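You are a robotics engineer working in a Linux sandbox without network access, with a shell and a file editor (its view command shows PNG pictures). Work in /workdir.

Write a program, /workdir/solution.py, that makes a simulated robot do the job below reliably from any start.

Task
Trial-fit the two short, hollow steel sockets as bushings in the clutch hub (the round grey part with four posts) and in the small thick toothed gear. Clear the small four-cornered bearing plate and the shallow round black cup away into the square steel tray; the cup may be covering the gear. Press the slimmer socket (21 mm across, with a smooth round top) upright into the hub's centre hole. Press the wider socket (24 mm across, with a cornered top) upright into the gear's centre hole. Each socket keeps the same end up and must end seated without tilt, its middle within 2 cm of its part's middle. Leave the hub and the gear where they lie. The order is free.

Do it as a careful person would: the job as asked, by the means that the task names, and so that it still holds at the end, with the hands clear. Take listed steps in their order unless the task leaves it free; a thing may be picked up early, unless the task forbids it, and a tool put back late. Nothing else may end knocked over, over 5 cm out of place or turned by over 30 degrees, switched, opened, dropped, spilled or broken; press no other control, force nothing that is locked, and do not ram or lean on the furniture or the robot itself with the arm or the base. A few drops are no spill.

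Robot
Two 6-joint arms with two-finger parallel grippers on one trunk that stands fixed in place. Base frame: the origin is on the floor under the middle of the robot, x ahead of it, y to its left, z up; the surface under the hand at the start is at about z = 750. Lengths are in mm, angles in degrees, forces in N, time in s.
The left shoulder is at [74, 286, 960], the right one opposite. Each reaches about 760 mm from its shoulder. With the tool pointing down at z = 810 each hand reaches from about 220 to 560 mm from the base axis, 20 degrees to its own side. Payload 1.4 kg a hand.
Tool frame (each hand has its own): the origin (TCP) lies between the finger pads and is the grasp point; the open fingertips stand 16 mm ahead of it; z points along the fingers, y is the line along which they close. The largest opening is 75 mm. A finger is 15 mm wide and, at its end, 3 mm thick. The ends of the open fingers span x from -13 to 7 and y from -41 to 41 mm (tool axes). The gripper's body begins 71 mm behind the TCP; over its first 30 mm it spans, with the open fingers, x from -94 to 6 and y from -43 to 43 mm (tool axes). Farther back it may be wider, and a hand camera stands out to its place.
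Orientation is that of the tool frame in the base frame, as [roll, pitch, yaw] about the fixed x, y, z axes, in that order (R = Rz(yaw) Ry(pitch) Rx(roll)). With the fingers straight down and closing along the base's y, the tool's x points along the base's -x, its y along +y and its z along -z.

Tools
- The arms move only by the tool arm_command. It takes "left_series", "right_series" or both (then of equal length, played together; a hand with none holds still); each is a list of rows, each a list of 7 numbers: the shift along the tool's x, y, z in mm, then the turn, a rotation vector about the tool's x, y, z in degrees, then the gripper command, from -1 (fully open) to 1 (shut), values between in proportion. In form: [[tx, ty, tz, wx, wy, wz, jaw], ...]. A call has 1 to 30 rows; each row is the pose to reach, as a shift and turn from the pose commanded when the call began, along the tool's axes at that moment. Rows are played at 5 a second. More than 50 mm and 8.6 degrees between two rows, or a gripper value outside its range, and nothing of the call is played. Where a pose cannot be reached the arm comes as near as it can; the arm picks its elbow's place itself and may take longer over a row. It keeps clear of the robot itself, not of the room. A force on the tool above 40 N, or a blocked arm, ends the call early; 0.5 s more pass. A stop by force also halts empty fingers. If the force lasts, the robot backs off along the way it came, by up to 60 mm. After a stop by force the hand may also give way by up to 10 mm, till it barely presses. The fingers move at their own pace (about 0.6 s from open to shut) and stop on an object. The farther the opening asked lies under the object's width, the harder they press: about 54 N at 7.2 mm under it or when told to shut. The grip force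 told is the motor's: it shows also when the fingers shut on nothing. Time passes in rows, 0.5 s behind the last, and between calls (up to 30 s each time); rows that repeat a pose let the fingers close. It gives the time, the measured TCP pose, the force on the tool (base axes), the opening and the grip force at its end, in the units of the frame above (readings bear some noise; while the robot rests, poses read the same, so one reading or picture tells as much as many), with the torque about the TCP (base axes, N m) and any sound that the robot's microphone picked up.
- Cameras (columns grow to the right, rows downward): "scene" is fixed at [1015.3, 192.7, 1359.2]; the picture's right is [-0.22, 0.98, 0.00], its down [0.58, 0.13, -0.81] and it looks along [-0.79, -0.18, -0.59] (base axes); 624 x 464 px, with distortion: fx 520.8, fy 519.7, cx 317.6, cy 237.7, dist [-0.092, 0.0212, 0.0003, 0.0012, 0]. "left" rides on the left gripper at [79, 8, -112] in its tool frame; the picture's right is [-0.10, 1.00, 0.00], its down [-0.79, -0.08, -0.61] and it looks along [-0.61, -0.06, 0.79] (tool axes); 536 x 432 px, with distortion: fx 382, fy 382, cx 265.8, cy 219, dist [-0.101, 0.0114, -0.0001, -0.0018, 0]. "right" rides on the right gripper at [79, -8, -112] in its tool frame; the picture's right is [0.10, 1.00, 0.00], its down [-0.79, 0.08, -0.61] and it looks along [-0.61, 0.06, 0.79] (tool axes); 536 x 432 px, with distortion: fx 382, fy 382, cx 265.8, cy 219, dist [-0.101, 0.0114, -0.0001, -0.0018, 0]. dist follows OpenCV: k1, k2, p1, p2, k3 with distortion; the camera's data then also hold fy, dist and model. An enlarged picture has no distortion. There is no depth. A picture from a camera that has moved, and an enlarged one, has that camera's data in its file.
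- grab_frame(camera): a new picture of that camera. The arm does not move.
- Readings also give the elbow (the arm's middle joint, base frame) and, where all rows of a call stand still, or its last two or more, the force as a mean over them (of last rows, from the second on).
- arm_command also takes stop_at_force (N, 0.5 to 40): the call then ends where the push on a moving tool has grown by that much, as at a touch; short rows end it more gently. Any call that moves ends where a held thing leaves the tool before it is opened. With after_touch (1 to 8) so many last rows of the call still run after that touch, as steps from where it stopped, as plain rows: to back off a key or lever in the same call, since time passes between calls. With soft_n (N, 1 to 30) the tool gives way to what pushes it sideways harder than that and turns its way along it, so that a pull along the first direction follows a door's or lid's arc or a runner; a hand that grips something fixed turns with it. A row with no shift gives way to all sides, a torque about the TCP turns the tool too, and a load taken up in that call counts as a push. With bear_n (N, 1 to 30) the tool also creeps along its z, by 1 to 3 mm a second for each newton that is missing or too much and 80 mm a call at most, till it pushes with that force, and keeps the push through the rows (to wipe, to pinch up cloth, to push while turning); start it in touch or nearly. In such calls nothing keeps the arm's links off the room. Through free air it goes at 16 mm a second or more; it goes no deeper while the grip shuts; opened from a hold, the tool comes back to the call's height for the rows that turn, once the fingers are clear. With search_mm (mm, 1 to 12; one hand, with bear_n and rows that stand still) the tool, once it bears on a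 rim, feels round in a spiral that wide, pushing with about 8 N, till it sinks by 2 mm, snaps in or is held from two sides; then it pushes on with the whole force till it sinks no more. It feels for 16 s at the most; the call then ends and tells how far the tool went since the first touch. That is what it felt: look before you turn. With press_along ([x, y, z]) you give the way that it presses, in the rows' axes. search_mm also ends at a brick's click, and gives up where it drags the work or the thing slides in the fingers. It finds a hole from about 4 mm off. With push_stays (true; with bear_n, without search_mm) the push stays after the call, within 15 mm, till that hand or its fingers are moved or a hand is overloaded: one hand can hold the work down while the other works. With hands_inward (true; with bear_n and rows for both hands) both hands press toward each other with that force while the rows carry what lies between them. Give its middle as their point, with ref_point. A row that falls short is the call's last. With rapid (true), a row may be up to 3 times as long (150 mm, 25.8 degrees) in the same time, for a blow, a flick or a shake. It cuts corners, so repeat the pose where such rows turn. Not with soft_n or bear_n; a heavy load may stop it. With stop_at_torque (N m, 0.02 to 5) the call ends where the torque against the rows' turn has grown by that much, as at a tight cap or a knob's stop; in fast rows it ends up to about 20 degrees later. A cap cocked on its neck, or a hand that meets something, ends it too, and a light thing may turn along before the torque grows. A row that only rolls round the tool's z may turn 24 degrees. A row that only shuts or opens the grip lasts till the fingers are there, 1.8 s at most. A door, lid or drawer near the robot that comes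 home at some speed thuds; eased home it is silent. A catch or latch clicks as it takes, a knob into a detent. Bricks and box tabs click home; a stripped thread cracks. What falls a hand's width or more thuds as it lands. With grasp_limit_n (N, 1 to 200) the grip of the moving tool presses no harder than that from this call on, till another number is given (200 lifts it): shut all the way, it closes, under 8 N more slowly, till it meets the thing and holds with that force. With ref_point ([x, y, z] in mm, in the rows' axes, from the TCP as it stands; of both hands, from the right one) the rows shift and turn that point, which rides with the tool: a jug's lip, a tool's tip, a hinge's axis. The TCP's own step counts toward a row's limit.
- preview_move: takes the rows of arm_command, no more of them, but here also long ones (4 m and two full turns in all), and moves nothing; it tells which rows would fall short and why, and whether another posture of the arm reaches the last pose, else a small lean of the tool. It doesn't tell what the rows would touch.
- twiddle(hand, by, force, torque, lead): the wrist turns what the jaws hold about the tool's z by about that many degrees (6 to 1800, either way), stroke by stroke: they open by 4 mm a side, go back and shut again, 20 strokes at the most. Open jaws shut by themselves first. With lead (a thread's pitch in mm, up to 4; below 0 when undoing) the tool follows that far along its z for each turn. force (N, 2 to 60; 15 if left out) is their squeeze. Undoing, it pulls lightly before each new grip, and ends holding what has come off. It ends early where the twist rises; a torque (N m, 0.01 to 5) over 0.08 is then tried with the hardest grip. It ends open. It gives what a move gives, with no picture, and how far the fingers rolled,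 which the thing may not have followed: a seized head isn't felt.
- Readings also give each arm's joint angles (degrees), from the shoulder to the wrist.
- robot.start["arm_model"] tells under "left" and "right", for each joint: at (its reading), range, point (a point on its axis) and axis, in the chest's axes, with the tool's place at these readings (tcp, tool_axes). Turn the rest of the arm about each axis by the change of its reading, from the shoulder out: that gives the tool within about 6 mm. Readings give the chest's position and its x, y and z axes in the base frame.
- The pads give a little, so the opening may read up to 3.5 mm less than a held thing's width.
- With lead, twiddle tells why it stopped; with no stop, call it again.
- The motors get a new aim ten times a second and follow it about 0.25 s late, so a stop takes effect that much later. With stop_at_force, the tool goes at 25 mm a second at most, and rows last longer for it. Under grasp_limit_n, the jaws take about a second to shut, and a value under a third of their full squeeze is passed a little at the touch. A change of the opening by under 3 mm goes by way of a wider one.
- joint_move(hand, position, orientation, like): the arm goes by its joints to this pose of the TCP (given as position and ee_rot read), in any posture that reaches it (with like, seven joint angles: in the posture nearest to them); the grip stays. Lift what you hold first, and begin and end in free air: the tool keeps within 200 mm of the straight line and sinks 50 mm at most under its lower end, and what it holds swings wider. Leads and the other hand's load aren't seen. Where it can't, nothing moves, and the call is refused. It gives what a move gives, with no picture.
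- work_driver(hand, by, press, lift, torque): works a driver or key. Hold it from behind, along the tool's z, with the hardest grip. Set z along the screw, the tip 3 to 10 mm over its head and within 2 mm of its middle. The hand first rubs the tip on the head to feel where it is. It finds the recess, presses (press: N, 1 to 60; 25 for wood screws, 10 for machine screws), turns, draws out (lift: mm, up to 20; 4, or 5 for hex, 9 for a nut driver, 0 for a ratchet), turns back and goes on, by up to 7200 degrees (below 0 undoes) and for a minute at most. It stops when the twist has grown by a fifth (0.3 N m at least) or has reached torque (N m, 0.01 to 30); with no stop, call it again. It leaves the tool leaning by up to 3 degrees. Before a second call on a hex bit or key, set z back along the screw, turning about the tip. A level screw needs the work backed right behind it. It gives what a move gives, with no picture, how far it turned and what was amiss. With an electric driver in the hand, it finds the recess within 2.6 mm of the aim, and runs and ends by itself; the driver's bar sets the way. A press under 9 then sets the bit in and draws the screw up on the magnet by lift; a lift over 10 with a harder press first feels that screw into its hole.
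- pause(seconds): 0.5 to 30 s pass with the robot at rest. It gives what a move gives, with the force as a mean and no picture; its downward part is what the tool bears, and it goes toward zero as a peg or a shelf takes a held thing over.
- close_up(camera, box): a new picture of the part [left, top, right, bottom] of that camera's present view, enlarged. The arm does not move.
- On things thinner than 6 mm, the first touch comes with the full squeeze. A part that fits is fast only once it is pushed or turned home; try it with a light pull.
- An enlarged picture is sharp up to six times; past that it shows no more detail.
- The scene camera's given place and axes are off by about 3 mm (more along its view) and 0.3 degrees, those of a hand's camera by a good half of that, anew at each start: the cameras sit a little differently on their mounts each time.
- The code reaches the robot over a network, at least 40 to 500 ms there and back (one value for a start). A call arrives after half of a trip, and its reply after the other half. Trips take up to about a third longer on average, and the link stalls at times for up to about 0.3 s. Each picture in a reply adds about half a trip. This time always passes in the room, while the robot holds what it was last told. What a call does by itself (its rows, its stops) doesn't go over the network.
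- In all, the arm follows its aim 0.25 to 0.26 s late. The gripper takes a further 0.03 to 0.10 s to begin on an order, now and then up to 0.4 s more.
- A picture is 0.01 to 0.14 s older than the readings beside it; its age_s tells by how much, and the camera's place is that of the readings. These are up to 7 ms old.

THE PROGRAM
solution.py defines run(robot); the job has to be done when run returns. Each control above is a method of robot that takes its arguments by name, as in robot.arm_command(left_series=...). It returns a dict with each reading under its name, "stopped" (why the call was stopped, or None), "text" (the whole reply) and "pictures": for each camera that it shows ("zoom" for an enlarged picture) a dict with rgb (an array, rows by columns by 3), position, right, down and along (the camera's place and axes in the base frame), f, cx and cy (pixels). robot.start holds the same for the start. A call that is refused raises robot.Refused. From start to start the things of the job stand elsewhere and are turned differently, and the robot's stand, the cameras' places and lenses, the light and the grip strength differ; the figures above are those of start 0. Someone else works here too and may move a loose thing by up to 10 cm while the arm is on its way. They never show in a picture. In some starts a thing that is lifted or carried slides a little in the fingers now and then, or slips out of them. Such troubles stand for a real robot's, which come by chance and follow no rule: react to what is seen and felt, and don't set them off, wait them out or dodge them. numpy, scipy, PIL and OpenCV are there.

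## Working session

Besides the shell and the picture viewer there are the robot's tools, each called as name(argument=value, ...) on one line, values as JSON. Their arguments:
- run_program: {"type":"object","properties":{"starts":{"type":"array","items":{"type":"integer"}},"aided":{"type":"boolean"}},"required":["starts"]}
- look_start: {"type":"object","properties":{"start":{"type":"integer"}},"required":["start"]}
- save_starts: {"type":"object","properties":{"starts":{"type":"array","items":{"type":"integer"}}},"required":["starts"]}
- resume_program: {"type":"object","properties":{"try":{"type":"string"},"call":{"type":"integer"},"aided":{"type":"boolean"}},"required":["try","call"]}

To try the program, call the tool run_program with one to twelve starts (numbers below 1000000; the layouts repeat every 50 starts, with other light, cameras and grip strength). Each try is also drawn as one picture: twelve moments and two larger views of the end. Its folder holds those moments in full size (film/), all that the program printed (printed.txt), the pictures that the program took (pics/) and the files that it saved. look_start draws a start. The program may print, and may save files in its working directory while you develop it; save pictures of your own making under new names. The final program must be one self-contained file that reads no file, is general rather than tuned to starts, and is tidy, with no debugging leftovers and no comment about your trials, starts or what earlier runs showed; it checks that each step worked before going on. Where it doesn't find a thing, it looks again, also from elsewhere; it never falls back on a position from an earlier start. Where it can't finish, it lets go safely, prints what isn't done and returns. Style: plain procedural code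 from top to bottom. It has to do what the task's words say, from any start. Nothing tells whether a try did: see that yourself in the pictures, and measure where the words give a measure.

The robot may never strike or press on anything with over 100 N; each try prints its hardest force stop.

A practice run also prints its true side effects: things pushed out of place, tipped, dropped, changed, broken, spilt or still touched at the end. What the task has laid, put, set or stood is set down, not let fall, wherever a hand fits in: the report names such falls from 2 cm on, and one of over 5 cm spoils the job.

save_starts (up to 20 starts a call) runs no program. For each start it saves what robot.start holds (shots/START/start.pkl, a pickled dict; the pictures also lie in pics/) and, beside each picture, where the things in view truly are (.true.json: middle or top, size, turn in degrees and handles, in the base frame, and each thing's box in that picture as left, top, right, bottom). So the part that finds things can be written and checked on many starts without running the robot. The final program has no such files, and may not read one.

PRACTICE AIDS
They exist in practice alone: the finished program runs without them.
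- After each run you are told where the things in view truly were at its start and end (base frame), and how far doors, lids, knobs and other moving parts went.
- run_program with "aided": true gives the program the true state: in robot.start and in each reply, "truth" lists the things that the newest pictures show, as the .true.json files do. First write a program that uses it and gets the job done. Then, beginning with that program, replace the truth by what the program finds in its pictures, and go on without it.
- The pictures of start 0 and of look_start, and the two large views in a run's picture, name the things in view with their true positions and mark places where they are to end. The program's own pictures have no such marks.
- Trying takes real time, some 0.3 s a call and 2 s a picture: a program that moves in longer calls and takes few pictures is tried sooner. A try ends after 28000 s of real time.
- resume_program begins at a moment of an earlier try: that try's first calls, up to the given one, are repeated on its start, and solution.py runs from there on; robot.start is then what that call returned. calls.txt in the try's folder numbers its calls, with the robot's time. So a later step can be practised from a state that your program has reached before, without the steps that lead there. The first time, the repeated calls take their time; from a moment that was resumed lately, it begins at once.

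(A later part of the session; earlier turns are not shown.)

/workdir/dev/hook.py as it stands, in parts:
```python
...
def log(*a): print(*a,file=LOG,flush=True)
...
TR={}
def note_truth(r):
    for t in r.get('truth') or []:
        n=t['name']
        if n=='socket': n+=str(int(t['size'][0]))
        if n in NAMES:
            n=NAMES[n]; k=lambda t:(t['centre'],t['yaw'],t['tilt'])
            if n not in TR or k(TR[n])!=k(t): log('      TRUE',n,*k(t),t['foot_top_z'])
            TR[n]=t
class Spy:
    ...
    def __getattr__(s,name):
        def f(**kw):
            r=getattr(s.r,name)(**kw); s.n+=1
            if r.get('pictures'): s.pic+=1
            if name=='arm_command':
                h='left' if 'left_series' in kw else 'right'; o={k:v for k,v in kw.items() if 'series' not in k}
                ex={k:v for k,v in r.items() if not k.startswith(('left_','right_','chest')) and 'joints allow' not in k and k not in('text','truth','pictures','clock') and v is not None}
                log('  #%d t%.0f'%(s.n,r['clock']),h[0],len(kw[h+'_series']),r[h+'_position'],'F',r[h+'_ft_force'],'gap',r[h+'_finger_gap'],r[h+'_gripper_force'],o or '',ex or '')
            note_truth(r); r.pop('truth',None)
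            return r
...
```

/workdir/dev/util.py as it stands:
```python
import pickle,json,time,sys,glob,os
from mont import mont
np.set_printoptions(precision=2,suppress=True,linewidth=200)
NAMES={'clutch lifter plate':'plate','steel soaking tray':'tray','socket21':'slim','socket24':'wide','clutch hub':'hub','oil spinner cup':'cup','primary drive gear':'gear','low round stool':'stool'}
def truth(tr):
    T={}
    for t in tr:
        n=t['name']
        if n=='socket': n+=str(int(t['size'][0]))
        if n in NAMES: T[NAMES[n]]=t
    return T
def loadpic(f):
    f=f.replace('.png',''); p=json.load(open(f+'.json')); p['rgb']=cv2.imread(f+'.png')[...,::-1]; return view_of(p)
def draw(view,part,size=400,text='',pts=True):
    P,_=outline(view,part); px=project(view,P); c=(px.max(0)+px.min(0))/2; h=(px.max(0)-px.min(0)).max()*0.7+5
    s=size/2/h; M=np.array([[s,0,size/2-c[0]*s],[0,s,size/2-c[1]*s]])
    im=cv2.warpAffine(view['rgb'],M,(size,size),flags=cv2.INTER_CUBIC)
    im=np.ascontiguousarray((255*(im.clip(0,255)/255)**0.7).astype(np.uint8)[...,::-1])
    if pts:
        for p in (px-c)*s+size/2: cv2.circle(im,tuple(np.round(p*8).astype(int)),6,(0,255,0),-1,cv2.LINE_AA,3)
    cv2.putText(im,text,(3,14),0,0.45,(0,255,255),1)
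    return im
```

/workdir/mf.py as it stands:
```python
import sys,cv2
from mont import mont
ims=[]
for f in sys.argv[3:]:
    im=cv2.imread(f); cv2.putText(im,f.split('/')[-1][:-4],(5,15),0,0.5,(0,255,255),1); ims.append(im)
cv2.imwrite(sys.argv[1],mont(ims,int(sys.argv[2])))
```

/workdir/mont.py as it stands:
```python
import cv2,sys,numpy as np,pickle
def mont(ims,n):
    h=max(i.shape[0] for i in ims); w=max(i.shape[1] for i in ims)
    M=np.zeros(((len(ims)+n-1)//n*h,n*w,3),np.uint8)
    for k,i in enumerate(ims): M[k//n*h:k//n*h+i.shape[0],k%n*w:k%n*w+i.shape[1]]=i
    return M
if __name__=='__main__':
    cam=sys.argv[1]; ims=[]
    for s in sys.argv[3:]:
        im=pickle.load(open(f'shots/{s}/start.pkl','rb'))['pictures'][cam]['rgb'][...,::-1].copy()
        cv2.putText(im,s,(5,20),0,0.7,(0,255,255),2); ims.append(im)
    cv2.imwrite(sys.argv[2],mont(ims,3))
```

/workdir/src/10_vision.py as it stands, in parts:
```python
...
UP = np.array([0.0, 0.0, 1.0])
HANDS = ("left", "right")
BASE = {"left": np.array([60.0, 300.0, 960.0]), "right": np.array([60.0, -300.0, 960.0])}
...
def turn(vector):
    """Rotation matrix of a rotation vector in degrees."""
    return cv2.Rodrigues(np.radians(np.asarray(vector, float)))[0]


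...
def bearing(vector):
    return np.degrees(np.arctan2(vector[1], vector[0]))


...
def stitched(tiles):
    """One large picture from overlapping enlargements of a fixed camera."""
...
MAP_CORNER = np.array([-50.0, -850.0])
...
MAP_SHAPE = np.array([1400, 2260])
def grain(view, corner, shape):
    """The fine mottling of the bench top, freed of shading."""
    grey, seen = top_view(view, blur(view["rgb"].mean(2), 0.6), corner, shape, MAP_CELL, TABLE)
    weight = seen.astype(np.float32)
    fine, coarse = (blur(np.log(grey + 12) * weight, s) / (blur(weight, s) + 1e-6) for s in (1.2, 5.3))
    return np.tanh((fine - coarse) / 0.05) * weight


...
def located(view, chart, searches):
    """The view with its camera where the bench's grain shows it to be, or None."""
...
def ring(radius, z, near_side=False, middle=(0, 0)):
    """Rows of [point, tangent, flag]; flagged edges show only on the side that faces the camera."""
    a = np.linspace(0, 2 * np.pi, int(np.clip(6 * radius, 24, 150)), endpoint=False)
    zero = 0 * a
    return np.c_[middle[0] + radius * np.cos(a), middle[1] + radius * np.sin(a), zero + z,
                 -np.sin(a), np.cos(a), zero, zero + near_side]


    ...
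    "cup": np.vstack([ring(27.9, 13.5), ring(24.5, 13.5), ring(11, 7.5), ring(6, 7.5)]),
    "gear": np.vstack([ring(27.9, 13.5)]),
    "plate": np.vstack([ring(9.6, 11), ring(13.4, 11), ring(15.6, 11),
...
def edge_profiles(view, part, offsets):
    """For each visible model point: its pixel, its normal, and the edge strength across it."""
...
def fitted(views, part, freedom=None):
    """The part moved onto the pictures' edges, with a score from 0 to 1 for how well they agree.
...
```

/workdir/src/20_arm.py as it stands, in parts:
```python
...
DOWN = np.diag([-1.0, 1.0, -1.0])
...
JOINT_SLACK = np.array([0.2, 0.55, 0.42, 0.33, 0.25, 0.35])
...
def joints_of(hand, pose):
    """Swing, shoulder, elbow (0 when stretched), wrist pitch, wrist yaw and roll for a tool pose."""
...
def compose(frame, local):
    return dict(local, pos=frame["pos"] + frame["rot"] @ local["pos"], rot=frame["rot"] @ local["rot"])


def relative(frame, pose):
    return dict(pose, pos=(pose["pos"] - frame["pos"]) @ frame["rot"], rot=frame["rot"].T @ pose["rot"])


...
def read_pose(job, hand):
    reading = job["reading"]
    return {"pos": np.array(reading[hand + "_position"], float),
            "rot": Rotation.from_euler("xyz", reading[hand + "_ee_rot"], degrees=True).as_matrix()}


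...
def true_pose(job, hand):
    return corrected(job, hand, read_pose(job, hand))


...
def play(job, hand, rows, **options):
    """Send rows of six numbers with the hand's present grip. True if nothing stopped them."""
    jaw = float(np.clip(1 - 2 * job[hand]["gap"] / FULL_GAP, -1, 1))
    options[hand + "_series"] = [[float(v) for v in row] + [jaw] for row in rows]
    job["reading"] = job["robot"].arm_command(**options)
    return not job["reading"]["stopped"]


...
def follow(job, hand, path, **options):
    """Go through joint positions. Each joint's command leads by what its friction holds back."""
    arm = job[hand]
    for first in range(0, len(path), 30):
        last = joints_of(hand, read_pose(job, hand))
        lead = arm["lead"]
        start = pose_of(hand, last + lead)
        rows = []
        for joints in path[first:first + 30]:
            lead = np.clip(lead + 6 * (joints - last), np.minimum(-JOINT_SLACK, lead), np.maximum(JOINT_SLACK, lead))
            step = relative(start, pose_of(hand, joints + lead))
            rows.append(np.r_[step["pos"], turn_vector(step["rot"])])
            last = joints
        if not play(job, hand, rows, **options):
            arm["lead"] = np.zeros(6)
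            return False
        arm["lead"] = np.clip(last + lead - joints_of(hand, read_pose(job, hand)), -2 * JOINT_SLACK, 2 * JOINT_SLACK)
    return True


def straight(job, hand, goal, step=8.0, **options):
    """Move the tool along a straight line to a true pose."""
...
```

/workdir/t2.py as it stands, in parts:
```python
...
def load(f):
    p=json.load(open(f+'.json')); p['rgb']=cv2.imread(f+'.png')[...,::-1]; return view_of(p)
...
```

View /workdir/v/a1.png

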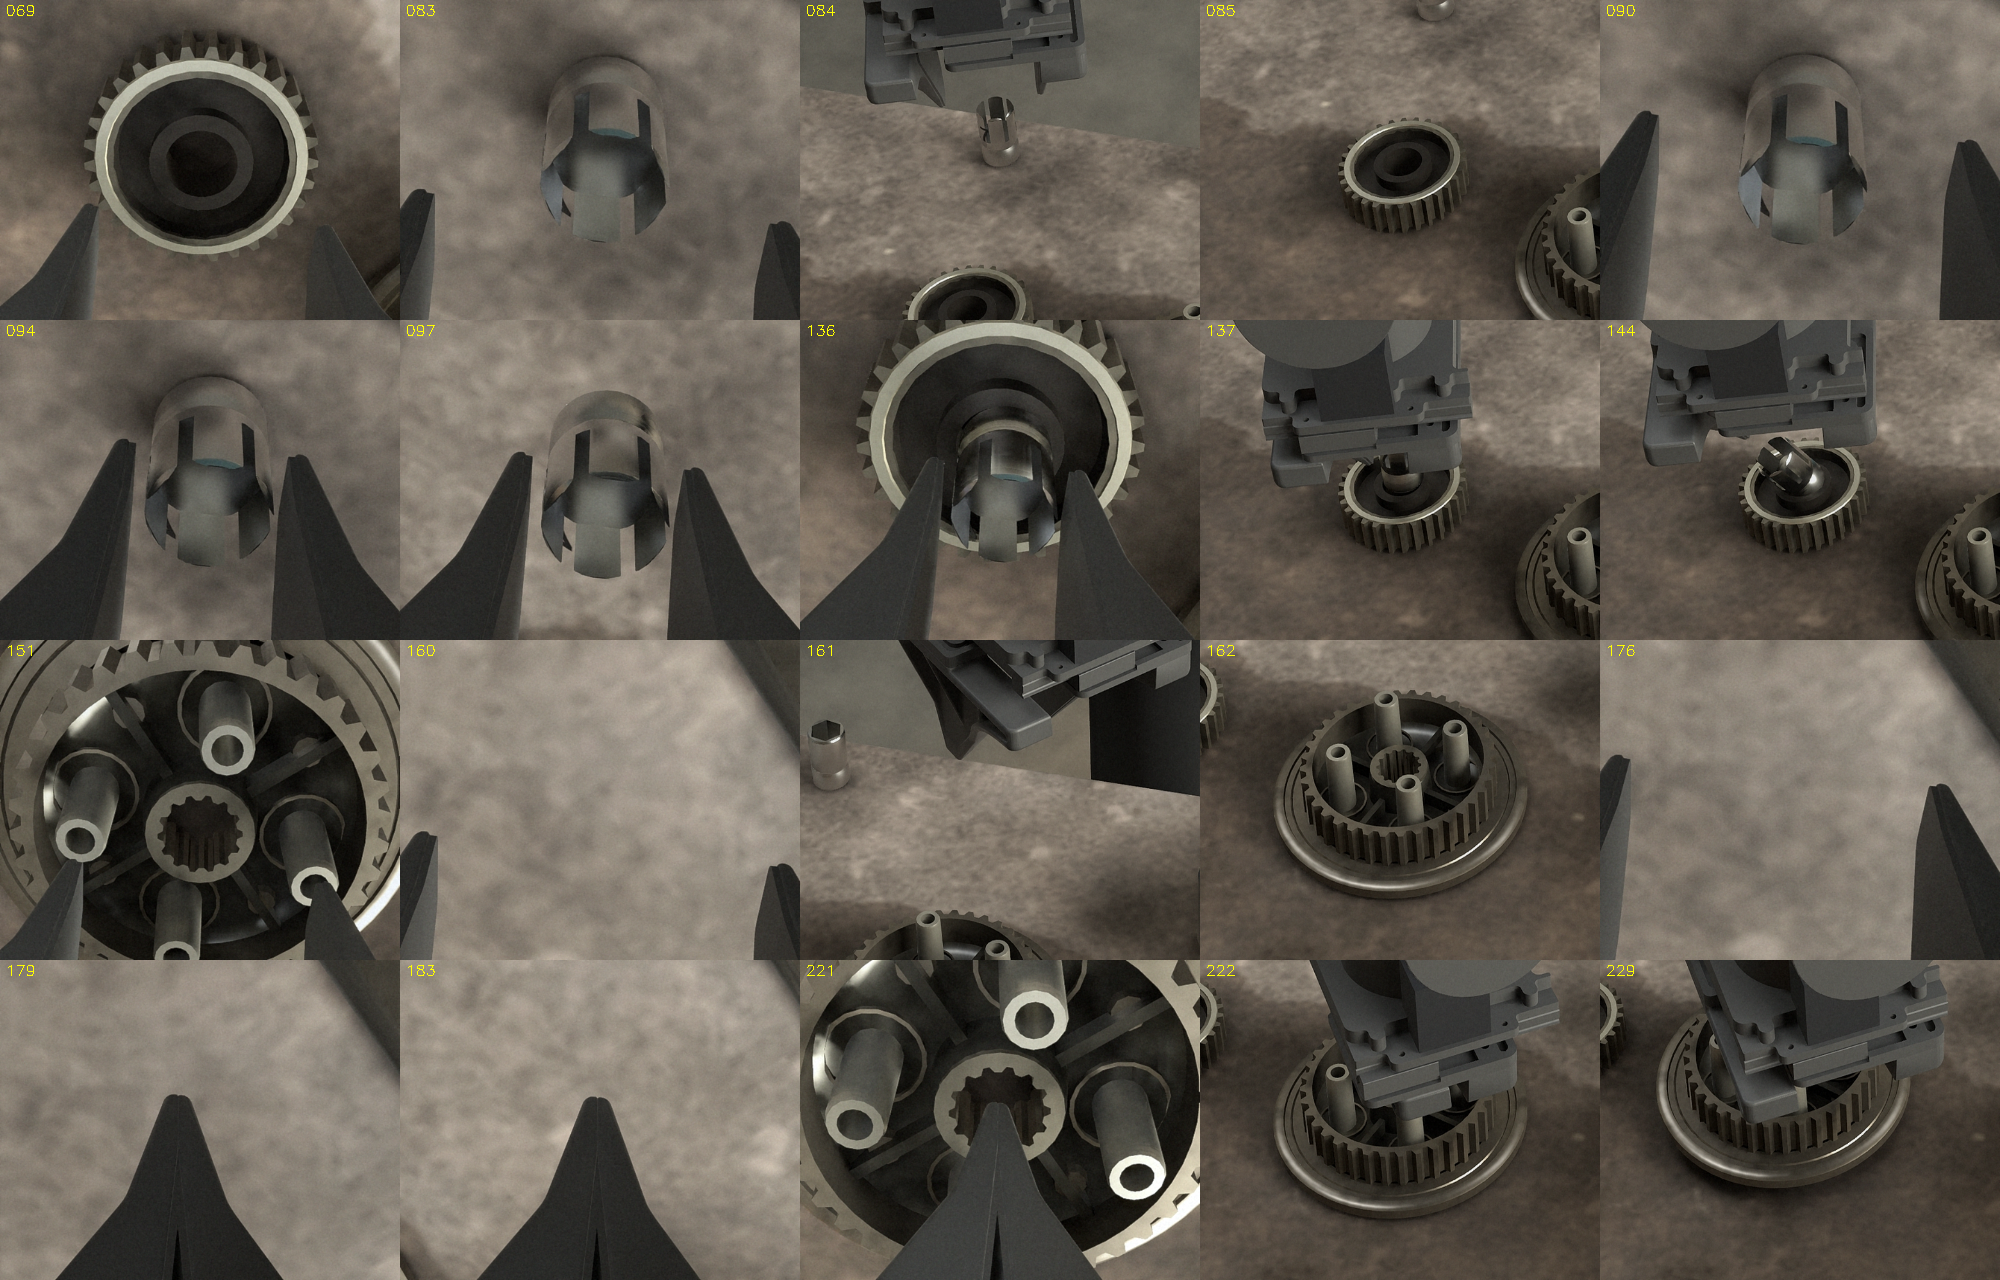

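```bash
cd /workdir && sed -n '1,12p;74,158p' runs/007_start0/log.txt | cut -c1-190 | grep -v "look pic"; cat start0/pics/000_scene.true.json 2>/dev/null | head -c 1500; ls start0/pics
```

```text
      TRUE plate [600.0, -31.0, 756.0] -90.0 0 [750.0, 762.0]
      TRUE tray [378.0, 172.0, 770.0] 34.0 0 [750.0, 790.0]
      TRUE slim [286.0, -55.0, 764.0] -41.0 0 [750.0, 778.0]
      TRUE hub [429.0, -39.0, 766.0] 176.0 0 [750.0, 782.0]
      TRUE cup [410.0, -160.0, 772.0] -90.0 0 [765.0, 779.0]
      TRUE wide [291.0, -195.0, 764.0] 52.0 0 [750.0, 778.0]
      TRUE gear [410.0, -160.0, 757.0] -90.0 0 [750.0, 765.0]
      TRUE stool [616.0, 303.0, 833.0] -90.0 0 [750.0, 917.0]
{'pos': array([  0.2,  -7.9, 141.9]), 'rot': array([[-0.1,  1. , -0. ],
       [-0.8, -0.1, -0.6],
       [-0.6, -0.1,  0.8]]), 'score': 0.8816383404847322}
  #3 t7 l 30 [214.4, 532.9, 1009.7] F [3.9, 2.7, 1.4] gap 74.9 0.1  
wide [ 280.6 -195.7  750. ] [ 282.9 -195.1  750. ] 0.6956953451794967 pic 46
  #76 t72 r 4 [293.0, -199.6, 781.8] F [-0.1, -0.1, 2.7] gap 44.8 0.0  
  #78 t73 r 2 [292.6, -198.6, 782.4] F [0.7, -0.7, 0.2] gap 44.8 0.0  
  #81 t75 r 3 [292.3, -198.1, 782.4] F [-0.5, -1.1, 0.2] gap 22.7 54.4  
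      TRUE wide [290.0, -194.0, 764.0] 52.0 0 [750.0, 778.0]
  #84 t78 r 8 [293.0, -199.1, 832.4] F [-1.0, -0.6, -2.4] gap 22.7 54.2  
      TRUE wide [290.0, -194.0, 814.0] 52.0 0 [800.0, 828.0]
held [-0.1  0.8  1.4] [-2.2  0.6 57.3] 0.7416080231755996 pic 53
  #87 t80 r 6 [412.5, -164.5, 834.2] F [-8.7, -3.0, -0.4] gap 22.7 53.8  
      TRUE wide [410.0, -159.0, 816.0] 49.0 0 [802.0, 830.0]
  #89 t82 r 6 [412.6, -164.9, 803.3] F [-0.1, 0.8, 2.3] gap 22.7 54.0  
      TRUE wide [409.0, -160.0, 785.0] 50.0 0 [771.0, 799.0]
  #91 t83 r 2 [411.7, -164.1, 800.6] F [-0.5, 0.5, 2.4] gap 22.7 54.6  
      TRUE wide [409.0, -160.0, 782.0] 49.0 0 [768.0, 796.0]
  #93 t84 r 2 [411.2, -163.6, 799.5] F [0.8, 0.3, 0.1] gap 22.7 53.6  
      TRUE wide [409.0, -160.0, 781.0] 50.0 0 [767.0, 795.0]
  #95 t86 r 2 [411.0, -163.2, 799.7] F [5.5, 0.9, -1.5] gap 22.7 54.3  
      TRUE wide [408.0, -160.0, 781.0] 49.0 0 [767.0, 795.0]
  #97 t87 r 2 [410.9, -163.6, 800.7] F [-0.4, -0.7, -2.5] gap 22.7 54.2  
      TRUE wide [408.0, -160.0, 782.0] 50.0 0 [768.0, 796.0]
  #99 t88 r 2 [412.8, -164.6, 801.8] F [-5.2, -1.7, -1.4] gap 22.7 54.1  
      TRUE wide [410.0, -159.0, 783.0] 50.0 0 [769.0, 797.0]
RESUME 100
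  #101 t89 r 2 [413.0, -163.1, 799.4] F [1.6, 0.3, 2.0] gap 22.7 53.9  
      TRUE wide [410.0, -159.0, 781.0] 49.0 1 [767.0, 795.0]
   bottom [ 409.6 -160.8  767.4]
  #103 t91 r 2 [412.4, -164.5, 798.7] F [-7.9, -2.4, 0.8] gap 22.7 53.9  
      TRUE wide [410.0, -159.0, 780.0] 50.0 0 [766.0, 795.0]
   bottom [ 408.9 -160.4  766.7]
  #105 t92 r 2 [412.0, -164.8, 796.9] F [-4.1, -1.7, 0.2] gap 22.7 54.2  
      TRUE wide [409.0, -159.0, 779.0] 50.0 0 [765.0, 793.0]
   bottom [ 408.1 -160.9  764.8]
  #107 t93 r 2 [412.2, -164.8, 796.7] F [1.0, 1.3, 3.8] gap 22.7 54.3  
      TRUE wide [409.0, -160.0, 779.0] 50.0 0 [765.0, 793.0]
   bottom [ 408.  -160.8  764.8]
  #109 t94 r 2 [412.1, -164.8, 796.6] F [1.8, 0.0, 4.7] gap 22.7 54.4  
   bottom [ 408.  -160.9  764.8]
  #111 t96 r 2 [412.1, -164.9, 796.6] F [1.6, 0.8, 6.0] gap 22.7 53.8  
   bottom [ 408.  -160.9  764.8]
  #113 t97 r 2 [412.2, -165.1, 796.5] F [2.4, 1.0, 7.4] gap 22.7 53.5  
   bottom [ 408.  -161.   764.8]
  #115 t98 r 2 [412.2, -165.2, 796.5] F [2.7, 2.0, 8.0] gap 22.7 54.3  
   bottom [ 408.  -161.   764.8]
  #117 t100 r 2 [412.1, -165.1, 796.4] F [2.6, 1.4, 9.6] gap 22.7 53.7  
   bottom [ 408.  -161.1  764.8]
  #119 t101 r 2 [412.0, -164.7, 796.4] F [2.3, 0.6, 10.0] gap 22.7 54.2  
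   bottom [ 408.  -161.   764.7]
pic 72
  #123 t104 r 10 [411.8, -164.6, 795.9] F [2.1, 1.0, 22.7] gap 22.7 53.8 {'bear_n': 25} 
      TRUE wide [409.0, -160.0, 778.0] 50.0 0 [764.0, 792.0]
   bottom [ 408.  -161.   764.7]
  #125 t106 r 3 [415.0, -163.9, 780.8] F [3.5, 0.2, 17.0] gap 39.7 0.0  
      TRUE wide [413.0, -162.0, 773.0] 51.0 31 [755.0, 791.0]
  #126 t108 r 10 [404.3, -168.7, 805.6] F [2.5, 1.0, -2.5] gap 39.7 0.0  
pic 75
  #129 t110 r 7 [431.1, -43.0, 834.7] F [6.7, 3.2, 0.7] gap 44.8 0.0  
  #130 t112 r 4 [433.3, -43.5, 819.1] F [-6.7, -3.5, 0.5] gap 44.8 0.0  
  #132 t113 r 2 [434.7, -46.3, 816.1] F [5.6, 4.2, 0.2] gap 44.8 0.0  
pic 78
  #135 t116 r 8 [292.5, -60.8, 835.6] F [3.7, 4.2, -1.9] gap 44.8 0.0  
000_left.json
000_left.png
000_right.json
000_right.png
000_scene.json
000_scene.png
```

```bash
cd /workdir && sed -n '1,14p;60,72p;98,104p' runs/007_start0/calls.txt | cut -c1-150; cat runs/007_start0/pics/069_zoom.json; cat shots/0/pics/000_scene.true.json | python3 -c "
import json,sys
d=json.load(sys.stdin)
print(type(d), d if not isinstance(d,list) else '')
for t in (d if isinstance(d,list) else []): print(t)
" | cut -c1-1500
```

```text
1 0.0 s grab_frame
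2 0.1 s close_up
3 6.8 s arm_command
4 8.3 s arm_command
5 8.3 s grab_frame
6 8.4 s close_up
7 14.5 s arm_command
8 14.6 s grab_frame
9 14.7 s close_up
10 14.8 s close_up
11 14.9 s close_up
12 14.9 s close_up
13 15.0 s close_up
14 15.1 s close_up
60 61.1 s grab_frame
61 61.4 s close_up
62 63.2 s arm_command
63 65.0 s arm_command
64 65.0 s grab_frame
65 66.2 s arm_command
66 66.3 s grab_frame
67 67.5 s arm_command
68 67.5 s grab_frame
69 68.7 s arm_command
70 68.8 s grab_frame
71 70.0 s arm_command
72 70.0 s grab_frame
98 86.9 s grab_frame
99 88.1 s arm_command
100 88.2 s grab_frame
101 89.4 s arm_command
102 89.4 s grab_frame
103 90.8 s arm_command
104 90.9 s grab_frame
{"position": [352.0, -201.2, 933.5], "right": [-0.4957, 0.8681, 0.0271], "down": [0.7288, 0.3987, 0.5567], "along": [0.4725, 0.2957, -0.8302], "f": 948.2, "cx": 284.7, "cy": 426.2, "age_s": 0.027}<class 'dict'> {'time_s': 0.0, 'things': [{'name': 'clutch lifter plate', 'centre': [600.0, -31.0, 756.0], 'size': [68.0, 68.0, 12.0], 'yaw': -90.0, 'tilt': 0, 'foot_top_z': [750.0, 762.0], 'box': [205, 370, 252, 412]}, {'name': 'steel soaking tray', 'centre': [378.0, 172.0, 770.0], 'size': [170.0, 170.0, 40.0], 'yaw': 34.0, 'tilt': 0, 'foot_top_z': [750.0, 790.0], 'box': [326, 250, 462, 354]}, {'name': 'socket', 'centre': [286.0, -55.0, 764.0], 'size': [21.0, 18.0, 28.0], 'yaw': -41.0, 'tilt': 0, 'foot_top_z': [750.0, 778.0], 'box': [269, 240, 280, 258]}, {'name': 'clutch hub', 'centre': [429.0, -39.0, 766.0], 'size': [111.0, 111.0, 32.0], 'yaw': 176.0, 'tilt': 0, 'foot_top_z': [750.0, 782.0], 'box': [226, 282, 293, 332]}, {'name': 'oil spinner cup', 'centre': [410.0, -160.0, 772.0], 'size': [56.0, 56.0, 15.0], 'yaw': -90.0, 'tilt': 0, 'foot_top_z': [765.0, 779.0], 'box': [179, 267, 213, 294]}, {'name': 'socket',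 'centre': [291.0, -195.0, 764.0], 'size': [24.0, 21.0, 28.0], 'yaw': 52.0, 'tilt': 0, 'foot_top_z': [750.0, 778.0], 'box': [199, 232, 210, 249]}, {'name': 'primary drive gear', 'centre': [410.0, -160.0, 757.0], 'size': [58.0, 57.0, 15.0], 'yaw': -90.0, 'tilt': 0, 'foot_top_z': [750.0, 765.0], 'box': [180, 279, 214, 302]}, {'name': 'wire brush', 'centre': [315.0, -520.0, 770.0], 'size': [266.0, 30.0, 40.0], 'yaw': 88.0, 'tilt': 0, 'foot_top_z': [750.0, 790.0], 'handles': [[312.0, -596.0, 783.0]], 'box': [-6, 204, 108, 243]}, {'name': 'used clutch spring', 'centre': [
```

```bash
cd /workdir && ls runs/007_start0/pics/*.png | wc -l; grep -c -E "grab_frame|close_up" runs/007_start0/calls.txt; du -sh runs/*; df -h . | tail -1; ls runs/007_start0/pics/*.png | tail -3
```

```text
121
118
5.4M	runs/003_start0
6.0M	runs/003_start1
8.5M	runs/004_start0
9.4M	runs/004_start1
57M	runs/005_start1
58M	runs/005_start5
102M	runs/006_start0
73M	runs/007_start0
/dev/vda        252G  1.8G   80G   3% /
runs/007_start0/pics/228_right.png
runs/007_start0/pics/229_zoom.png
runs/007_start0/pics/233_scene.png
```

```bash
cd /workdir && cat >> dev/hook.py <<'EOF'
VF=open('views.pkl','wb')
def keep(job,v,tag):
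    pickle.dump(dict({k:v[k] for k in('pos','rot','f','c','dist')},pic=job['robot'].pic,tag=tag,truth=dict(TR),sure=v.get('sure'),
        tools={h:true_pose(job,h) for h in HANDS},parts={k:{a:b for a,b in p.items() if a in('kind','pos','rot')} for k,p in job['parts'].items() if p}),VF); VF.flush()
_look2=look
def look(job,hand,*a):
    v=_look2(job,hand,*a); keep(job,v,'look '+hand); return v
_close_up=close_up
def close_up(job,camera,view,point,radius):
    v=_close_up(job,camera,view,point,radius); keep(job,v,'zoom '+camera); return v
EOF
cat >> dev/util.py <<'EOF'
def loadrun(run):
    run=glob.glob(f'/workdir/runs/{run}*')[0]; fs=[f for f in sorted(glob.glob(run+'/pics/*.png'),key=lambda f:int(os.path.basename(f).split('_')[0])) if not os.path.basename(f).startswith('000')]
    f=open(run+'/views.pkl','rb'); V={}
    while 1:
        try: v=pickle.load(f)
        except EOFError: break
        v['file']=fs[v['pic']-1]; V[v['pic']]=v
    return V,fs
def full(v): return dict(v,rgb=cv2.imread(v['file'])[...,::-1].astype(np.float32))
EOF
cat > dev/exp2.py <<'EOF'
def run(robot):
    robot=Spy(robot); job=pickle.load(open('/workdir/runs/007_start0/wide.pkl','rb')); job['robot']=robot; h='right'
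    g,held,off=job['g'],job['held'],job['off']
    def show():
        v=look(job,h,(8,)); s=compose(true_pose(job,h),held); log('   bottom',s['pos']-off); close_up(job,h,v,s['pos']+5*UP,35)
    show()
    play(job,h,np.zeros((10,6)),bear_n=25,search_mm=4); log(job['reading']['text'][:900]); show()
    play(job,h,np.zeros((10,6)),bear_n=30); show()
    play(job,h,np.zeros((10,6)),bear_n=2); show()
    for k in range(8):
        play(job,h,[[0,0,-2,0,0,0],[0,0,-3,0,0,0]]); show()
EOF
cat src/10_vision.py src/20_arm.py dev/hook.py dev/exp2.py > solution.py
```

```text
(no output)
```

resume_program(try="007_start0", call=100, aided=true)

```text
start 0: the program ran to its end; ended at 125 s after 35 calls; force stops 0; side effects: socket is still touched; picture: runs/008_start0/film.png
truly, at the start (base frame, mm): clutch lifter plate middle [600.0, -31.0, 756.0], turned -90.0 degrees; steel soaking tray middle [378.0, 172.0, 770.0], turned 34.0 degrees; socket middle [286.0, -55.0, 764.0], turned -41.0 degrees; clutch hub middle [429.0, -39.0, 766.0], turned 176.0 degrees; oil spinner cup middle [410.0, -160.0, 772.0], turned -90.0 degrees; socket middle [291.0, -195.0, 764.0], turned 52.0 degrees; primary drive gear middle [410.0, -160.0, 757.0], turned -90.0 degrees; wire brush middle [315.0, -520.0, 770.0], turned 88.0 degrees; used clutch spring middle [638.0, -157.0, 762.0], turned -123.0 degrees; used clutch spring middle [648.0, -141.0, 762.0], turned -123.0 degrees; used clutch spring middle [658.0, -125.0, 762.0], turned -123.0 degrees; blue plastic scraper middle [424.0, -494.0, 761.0], turned 85.0 degrees; low round stool middle [616.0, 303.0, 833.0], turned -90.0 degrees
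truly, at the end (base frame, mm): clutch lifter plate middle [600.0, -31.0, 756.0], turned -90.0 degrees; steel soaking tray middle [378.0, 172.0, 770.0], turned 34.0 degrees; socket middle [286.0, -55.0, 764.0], turned -41.0 degrees; clutch hub middle [429.0, -39.0, 766.0], turned 176.0 degrees; oil spinner cup middle [363.0, 142.0, 761.0], turned -55.0 degrees; socket middle [413.0, -158.0, 780.0], turned 50.0 degrees; primary drive gear middle [410.0, -160.0, 757.0], turned -90.0 degrees; used clutch spring middle [638.0, -157.0, 762.0], turned -123.0 degrees; used clutch spring middle [648.0, -141.0, 762.0], turned -123.0 degrees; used clutch spring middle [658.0, -125.0, 762.0], turned -123.0 degrees; used clutch spring middle [690.0, -127.0, 770.0], turned -90.0 degrees; black side panel middle [703.0, -199.0, 762.0], turned -90.0 degrees; clutch flange bolt middle [717.0, -216.0, 757.0], turned 75.0 degrees; socket extension bar middle [694.0, 2.0, 763.0], turned -90.0 degrees; clutch flange bolt middle [736.0, -179.0, 758.0], turned 56.0 degrees; clutch flange bolt middle [733.0, -205.0, 757.0], turned 64.0 degrees
```

```bash
cd /workdir && cut -c1-400 runs/008_start0/log.txt | grep -v "look pic"
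```

```text
      TRUE plate [600.0, -31.0, 756.0] -90.0 0 [750.0, 762.0]
      TRUE tray [378.0, 172.0, 770.0] 34.0 0 [750.0, 790.0]
      TRUE slim [286.0, -55.0, 764.0] -41.0 0 [750.0, 778.0]
      TRUE hub [429.0, -39.0, 766.0] 176.0 0 [750.0, 782.0]
      TRUE cup [363.0, 142.0, 761.0] -55.0 0 [754.0, 769.0]
      TRUE wide [410.0, -159.0, 783.0] 50.0 0 [769.0, 797.0]
      TRUE gear [410.0, -160.0, 757.0] -90.0 0 [750.0, 765.0]
   bottom [ 408.9 -160.8  769.5]
  #3 t107 r 10 [417.4, -160.9, 795.8] F [-4.2, -1.0, 11.3] gap 22.7 53.9 {'bear_n': 25, 'search_mm': 4} {'the right tool went since the first touch': [0.0, 0.3, 0.0]}
      TRUE wide [415.0, -157.0, 779.0] 50.0 2 [764.0, 793.0]
clock: 107.2
left_position: [131.8, 568.1, 1009.2]
left_ee_rot: [-179.8, 3.1, -104.6]
left_ft_force: [0.5, 0.8, -0.9]
left_mean force: [0.41, 0.97, 0.12]
left_wrist_torque: [0.0, 0.04, 0.0]
left_finger_gap: 74.9
left_gripper_force: 0.0
left_joint angles: [-75.2, 8.3, 0.0, 88.5, 80.1, 89.8, 0.2]
left_elbow: [75.1, 356.0, 1220.9]
right_position: [417.4, -160.9, 795.8]
right_ee_rot: [179.8, -2.2, -155.1]
right_ft_force: [-4.2, -1.0, 11.3]
right_mean force: [-0.28, -0.22, 9.66]
right_wrist_torque: [0.18, -0.09, -0.08]
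right_finger_gap: 22.7
right_gripper_force: 53.9
right_joint angles: [21.6, 45.8, 0.0, 83.7, 52.7, 89.9, -3.3]
right_elbow: [255.1, -223.0, 1144.2]
right joints allow a turn about the tool's z of: [120.0, -120.0]
the right tool went since the first touch: [0.0, 0.3, 0.0]
chest position: [-0.1, 0.1, 960.1]
chest axes: [[1.0, 0.0, 0.0002], [0.0, 1.0, -0.0001], [-0.0002, 0.0001, 1
   bottom [ 415.  -158.4  764.8]
  #6 t110 r 10 [417.3, -161.1, 795.1] F [-0.5, -0.9, 28.6] gap 22.7 53.5 {'bear_n': 30} 
   bottom [ 415.  -158.3  764.7]
  #9 t113 r 10 [417.7, -160.9, 796.1] F [0.2, -1.3, 9.4] gap 22.7 54.6 {'bear_n': 2} 
   bottom [ 415.1 -158.5  764.9]
  #12 t114 r 2 [417.8, -161.1, 796.1] F [0.4, -0.1, 8.1] gap 22.7 54.5  
   bottom [ 415.1 -158.3  764.7]
  #15 t116 r 2 [417.8, -161.1, 796.2] F [0.6, 0.6, 6.0] gap 22.7 54.4  
   bottom [ 415.1 -158.3  764.8]
  #18 t117 r 2 [417.8, -161.1, 796.3] F [-1.1, -0.8, 4.1] gap 22.7 54.0  
   bottom [ 415.1 -158.3  764.8]
  #21 t119 r 2 [417.9, -161.1, 796.4] F [-1.6, -0.8, 1.7] gap 22.7 53.9  
   bottom [ 415.1 -158.3  764.9]
  #24 t120 r 2 [417.7, -160.8, 796.5] F [-3.1, -2.3, 2.1] gap 22.7 53.7  
   bottom [ 415.1 -158.3  764.8]
  #27 t122 r 2 [417.7, -161.0, 796.6] F [-3.6, -1.0, 0.4] gap 22.7 54.2  
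   bottom [ 415.1 -158.2  764.8]
  #30 t123 r 2 [417.0, -161.6, 797.0] F [-2.8, -1.5, -0.6] gap 22.7 54.3  
   bottom [ 414.4 -158.5  765. ]
  #33 t124 r 2 [415.3, -162.1, 798.4] F [-3.3, -1.0, -0.3] gap 22.7 53.9  
      TRUE wide [413.0, -158.0, 780.0] 50.0 1 [766.0, 794.0]
   bottom [ 412.7 -159.2  766.2]
```

```bash
cd /workdir && cat > dev/base.py <<'EOF'
import os,sys
os.chdir('/workdir'); sys.path.insert(0,'/workdir')
import glob as _g
for _f in sorted(_g.glob('src/*.py'))+['dev/util.py']: exec(compile(open(_f).read(),_f,'exec'))
EOF
cat > t6.py <<'EOF'
exec(open('/workdir/dev/base.py').read())
D='runs/007_start0/pics/'
V=stitched([loadpic(D+'%03d_zoom'%k) for k in range(11,27)]); chart=grain(V,MAP_CORNER,MAP_SHAPE)
def hz(a,b):
    raw=loadpic(D+a); v=located(raw,chart,(80,8,3)); return compose(v,relative(raw,loadpic(D+b)))
views=[hz('068_right','069_zoom'),loadpic(D+'085_zoom')]
pickle.dump(dict(gear=views,hub=[hz('150_right','151_zoom'),loadpic(D+'162_zoom')],wide=[hz('082_right','083_zoom'),loadpic(D+'084_zoom'),hz('089_right','090_zoom')]),open('v/g.pkl','wb'))
def rz(views,pos,rs,zs):
    M=np.zeros((len(views),len(zs),len(rs)))
    for a,v in enumerate(views):
        for i,z in enumerate(zs):
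            for j,r in enumerate(rs):
                _,_,_,ac,pw,_=edge_profiles(v,dict(kind='x',pos=pos,rot=np.eye(3),edges=ring(r,z)),np.zeros(1)); M[a,i,j]=(ac/(pw+0.02**2)).mean()
    return M
for r0,z0 in((25.5,15),(22.8,15),(12.7,15),(8.6,15),(12.7,13),(8.6,13)):
    best=[]
    for r in np.arange(r0-1.5,r0+1.6,0.25):
        p=dict(kind='x',pos=np.array([401.9,-160.1,750.]),rot=np.eye(3),edges=ring(r,z0))
        p=fitted(views,fitted(views,p,[3,3,3,0,0,0]),[3,3,3,0,0,0]); best.append((round(p['score'],2),r,p['pos']+[0,0,z0-750]))
    print(*sorted(best,key=lambda b:-b[0])[:3])
EOF
python3 t6.py; python3 mf.py v/a2.png 2 runs/007_start0/pics/069_zoom.png runs/007_start0/pics/085_zoom.png runs/007_start0/pics/144_zoom.png runs/007_start0/pics/084_zoom.png; python3 -c "
import cv2,numpy as np
im=cv2.imread('v/a2.png'); cv2.imwrite('v/a2.png',cv2.resize((255*(im/255)**0.55).astype(np.uint8),None,fx=1.4,fy=1.4))"
```

```text
(0.96, np.float64(26.25), array([ 400.6 , -160.78,   14.49])) (0.96, np.float64(26.5), array([ 400.64, -160.7 ,   14.29])) (0.96, np.float64(26.75), array([ 400.6 , -160.75,   14.09]))
(0.98, np.float64(21.8), array([ 400.59, -160.79,   13.85])) (0.98, np.float64(22.05), array([ 400.62, -160.84,   13.93])) (0.98, np.float64(23.55), array([ 400.58, -160.59,   14.51]))
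(0.9, np.float64(12.95), array([ 400.59, -160.84,   13.91])) (0.9, np.float64(13.2), array([ 400.62, -160.79,   13.86])) (0.89, np.float64(12.7), array([ 400.55, -160.98,   14.04]))
(0.92, np.float64(8.85), array([ 400.49, -160.73,   13.83])) (0.9, np.float64(9.1), array([ 400.59, -160.82,   13.9 ])) (0.86, np.float64(9.35), array([ 400.7 , -161.02,   13.95]))
(0.9, np.float64(12.95), array([ 400.59, -160.84,   13.91])) (0.9, np.float64(13.2), array([ 400.62, -160.79,   13.86])) (0.89, np.float64(12.7), array([ 400.55, -160.98,   14.04]))
(0.92, np.float64(8.85), array([ 400.49, -160.73,   13.83])) (0.9, np.float64(9.1), array([ 400.59, -160.82,   13.9 ])) (0.86, np.float64(9.35), array([ 400.7 , -161.02,   13.95]))
```

View /workdir/v/a2.png

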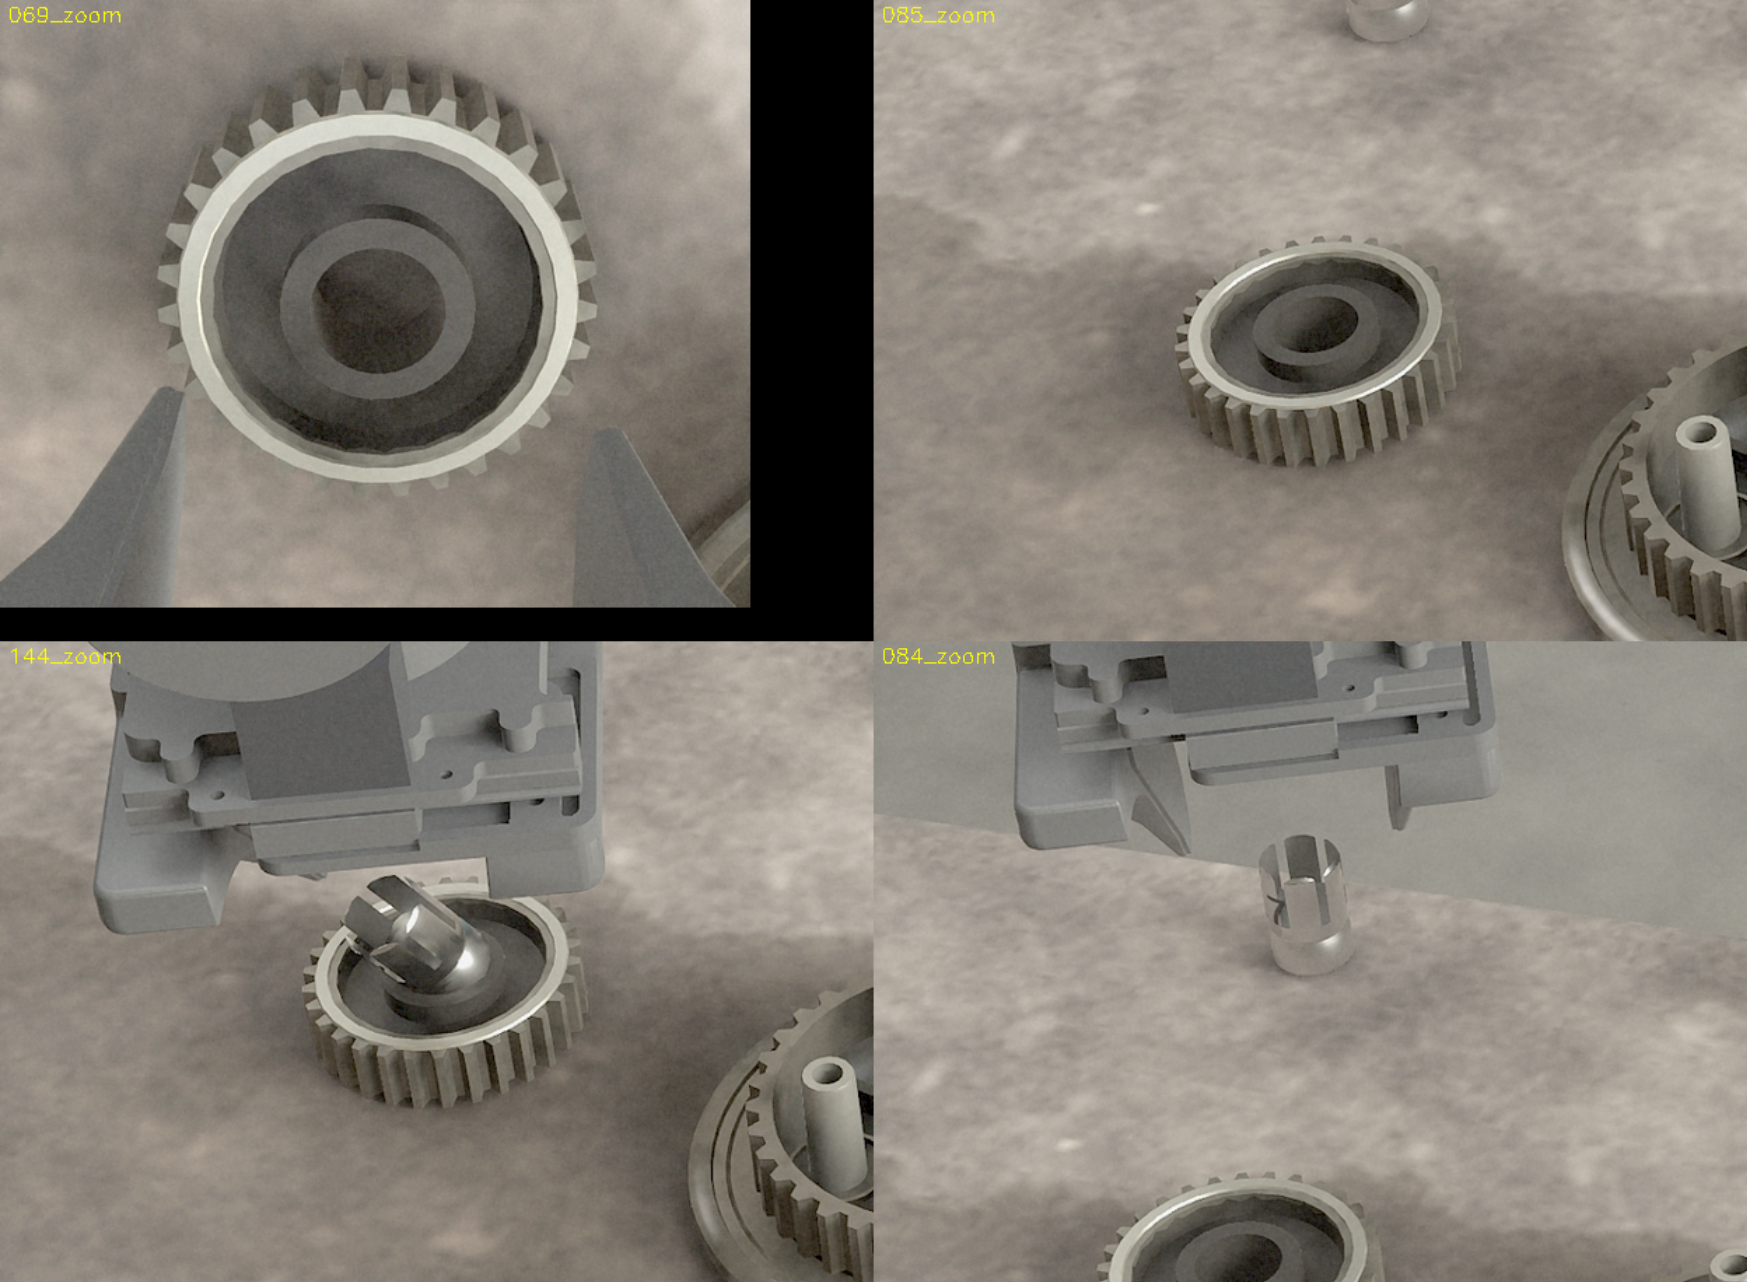

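View /workdir/runs/008_start0/film.png

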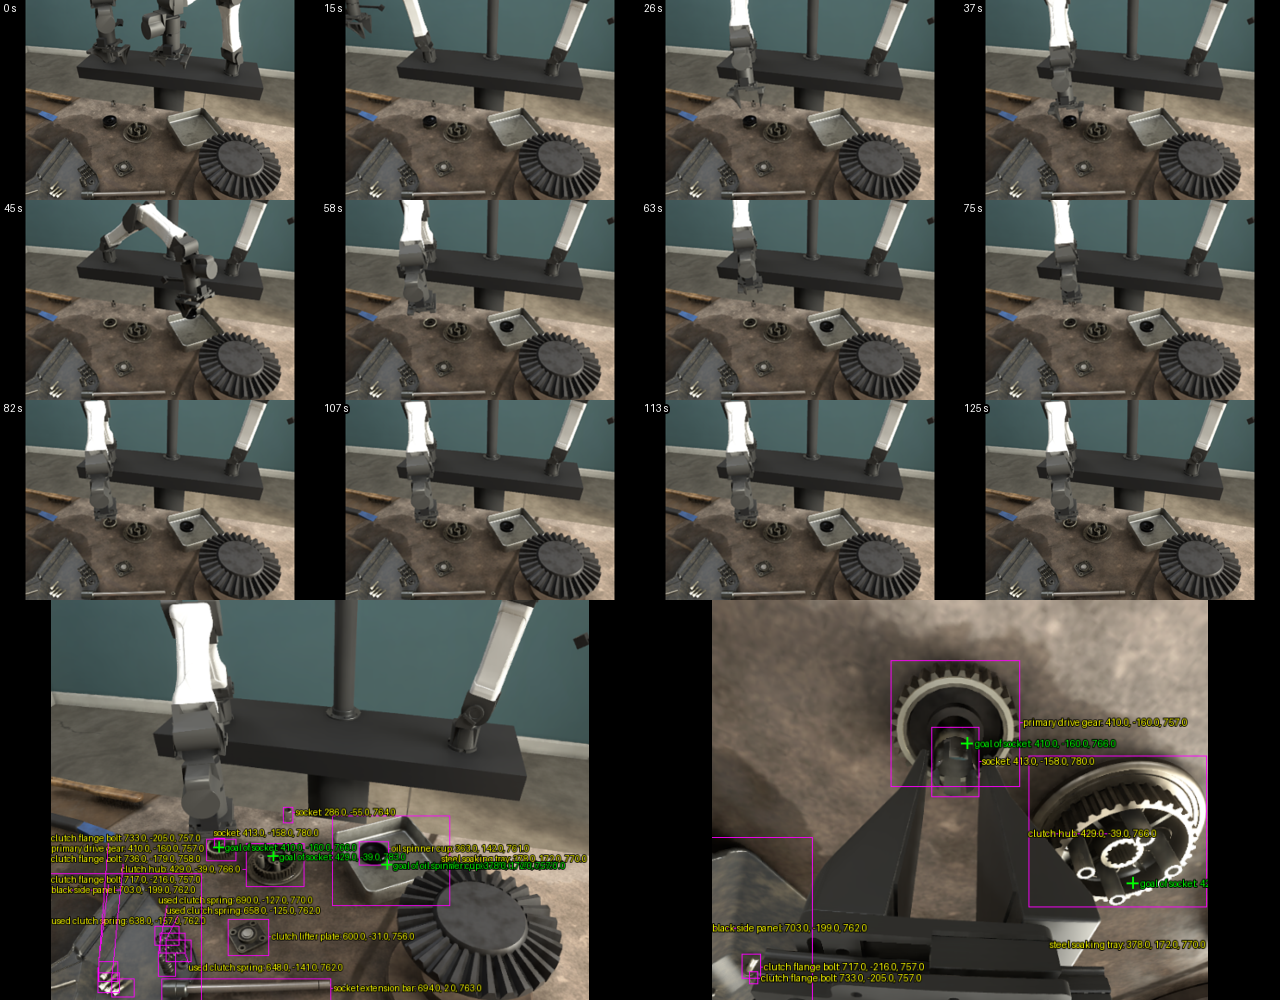

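```bash
cd /workdir && python3 - <<'EOF'
s=open('src/20_arm.py').read()
s=s.replace('''arm["lead"] = np.clip(last + lead - joints_of(hand, read_pose(job, hand)), -2 * JOINT_SLACK, 2 * JOINT_SLACK)''','''arm["lead"] = last + lead - joints_of(hand, read_pose(job, hand))''')
open('src/20_arm.py','w').write(s)
s=open('src/10_vision.py').read()
s=s.replace('''"gear": np.vstack([ring(27.9, 13.5)]),''','''"gear": np.vstack([ring(26.2, 14.5), ring(21.7, 13.9), ring(12.9, 13.9), ring(8.7, 13.9)]),''')
open('src/10_vision.py','w').write(s)
s=open('dev/hook.py').read()
s=s.replace("""            note_truth(r); r.pop('truth',None)""","""            if name=='arm_command': pickle.dump((s.n,kw,{k:v for k,v in r.items() if k not in('text','truth','pictures')}),CF); CF.flush()
            note_truth(r); r.pop('truth',None)""").replace("TR={}","TR={}; CF=open('calls.pkl','wb')")
open('dev/hook.py','w').write(s)
EOF
cat > dev/exp2.py <<'EOF'
def run(robot):
    robot=Spy(robot); job=pickle.load(open('/workdir/runs/007_start0/wide.pkl','rb')); job['robot']=robot; h='right'
    g,held,off=job['g'],job['held'],job['off']; G=np.array([400.6,-160.75,750]); hd=bearing(G-BASE[h]); F=turn([0,0,hd])
    def pose(p,lean,roll=0):
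        R=F@turn([roll,0,0])@turn([0,-lean,0])@DOWN; return dict(pos=G+F@p-R@held['pos'],rot=R)
    def show(tag):
        v=look(job,h,(8,)); s=compose(true_pose(job,h),held); z=close_up(job,h,v,s['pos']+5*UP,38); ge=fitted([z],dict(kind='gear',pos=G,rot=np.eye(3)))
        log('TOUCH',tag,np.round((s['pos']-G)@F,2),'axis',s['rot'][:,2]@F*57.3,'gear',(ge['pos']-G)@F,round(ge['score'],2),'F',job['reading'][h+'_ft_force'],TR['wide']['centre'],TR['wide']['tilt'],TR['wide']['foot_top_z'])
    def probe(p,lean,roll,z0,z1):
        straight(job,h,pose([*p,26],lean,roll)); look(job,h); straight(job,h,pose([*p,z0],lean,roll)); look(job,h,(8,))
        straight(job,h,pose([*p,z1],lean,roll),2); show((p,lean,roll)); straight(job,h,pose([*p,26],lean,roll))
    straight(job,h,pose([0,0,30],0))
    for lean,roll in((0,0),(30,0),(-20,0),(0,20),(0,-20)): probe([-75,-20],lean,roll,12,-5)
    for d in(-7,-5,-3,-2,-1,0,1,2,4): probe([d,0],20,0,21,9)
    for e in(-2,-1,1,2): probe([1,e],20,0,21,9)
EOF
cat src/10_vision.py src/20_arm.py dev/hook.py dev/exp2.py > solution.py
```

```text
(no output)
```

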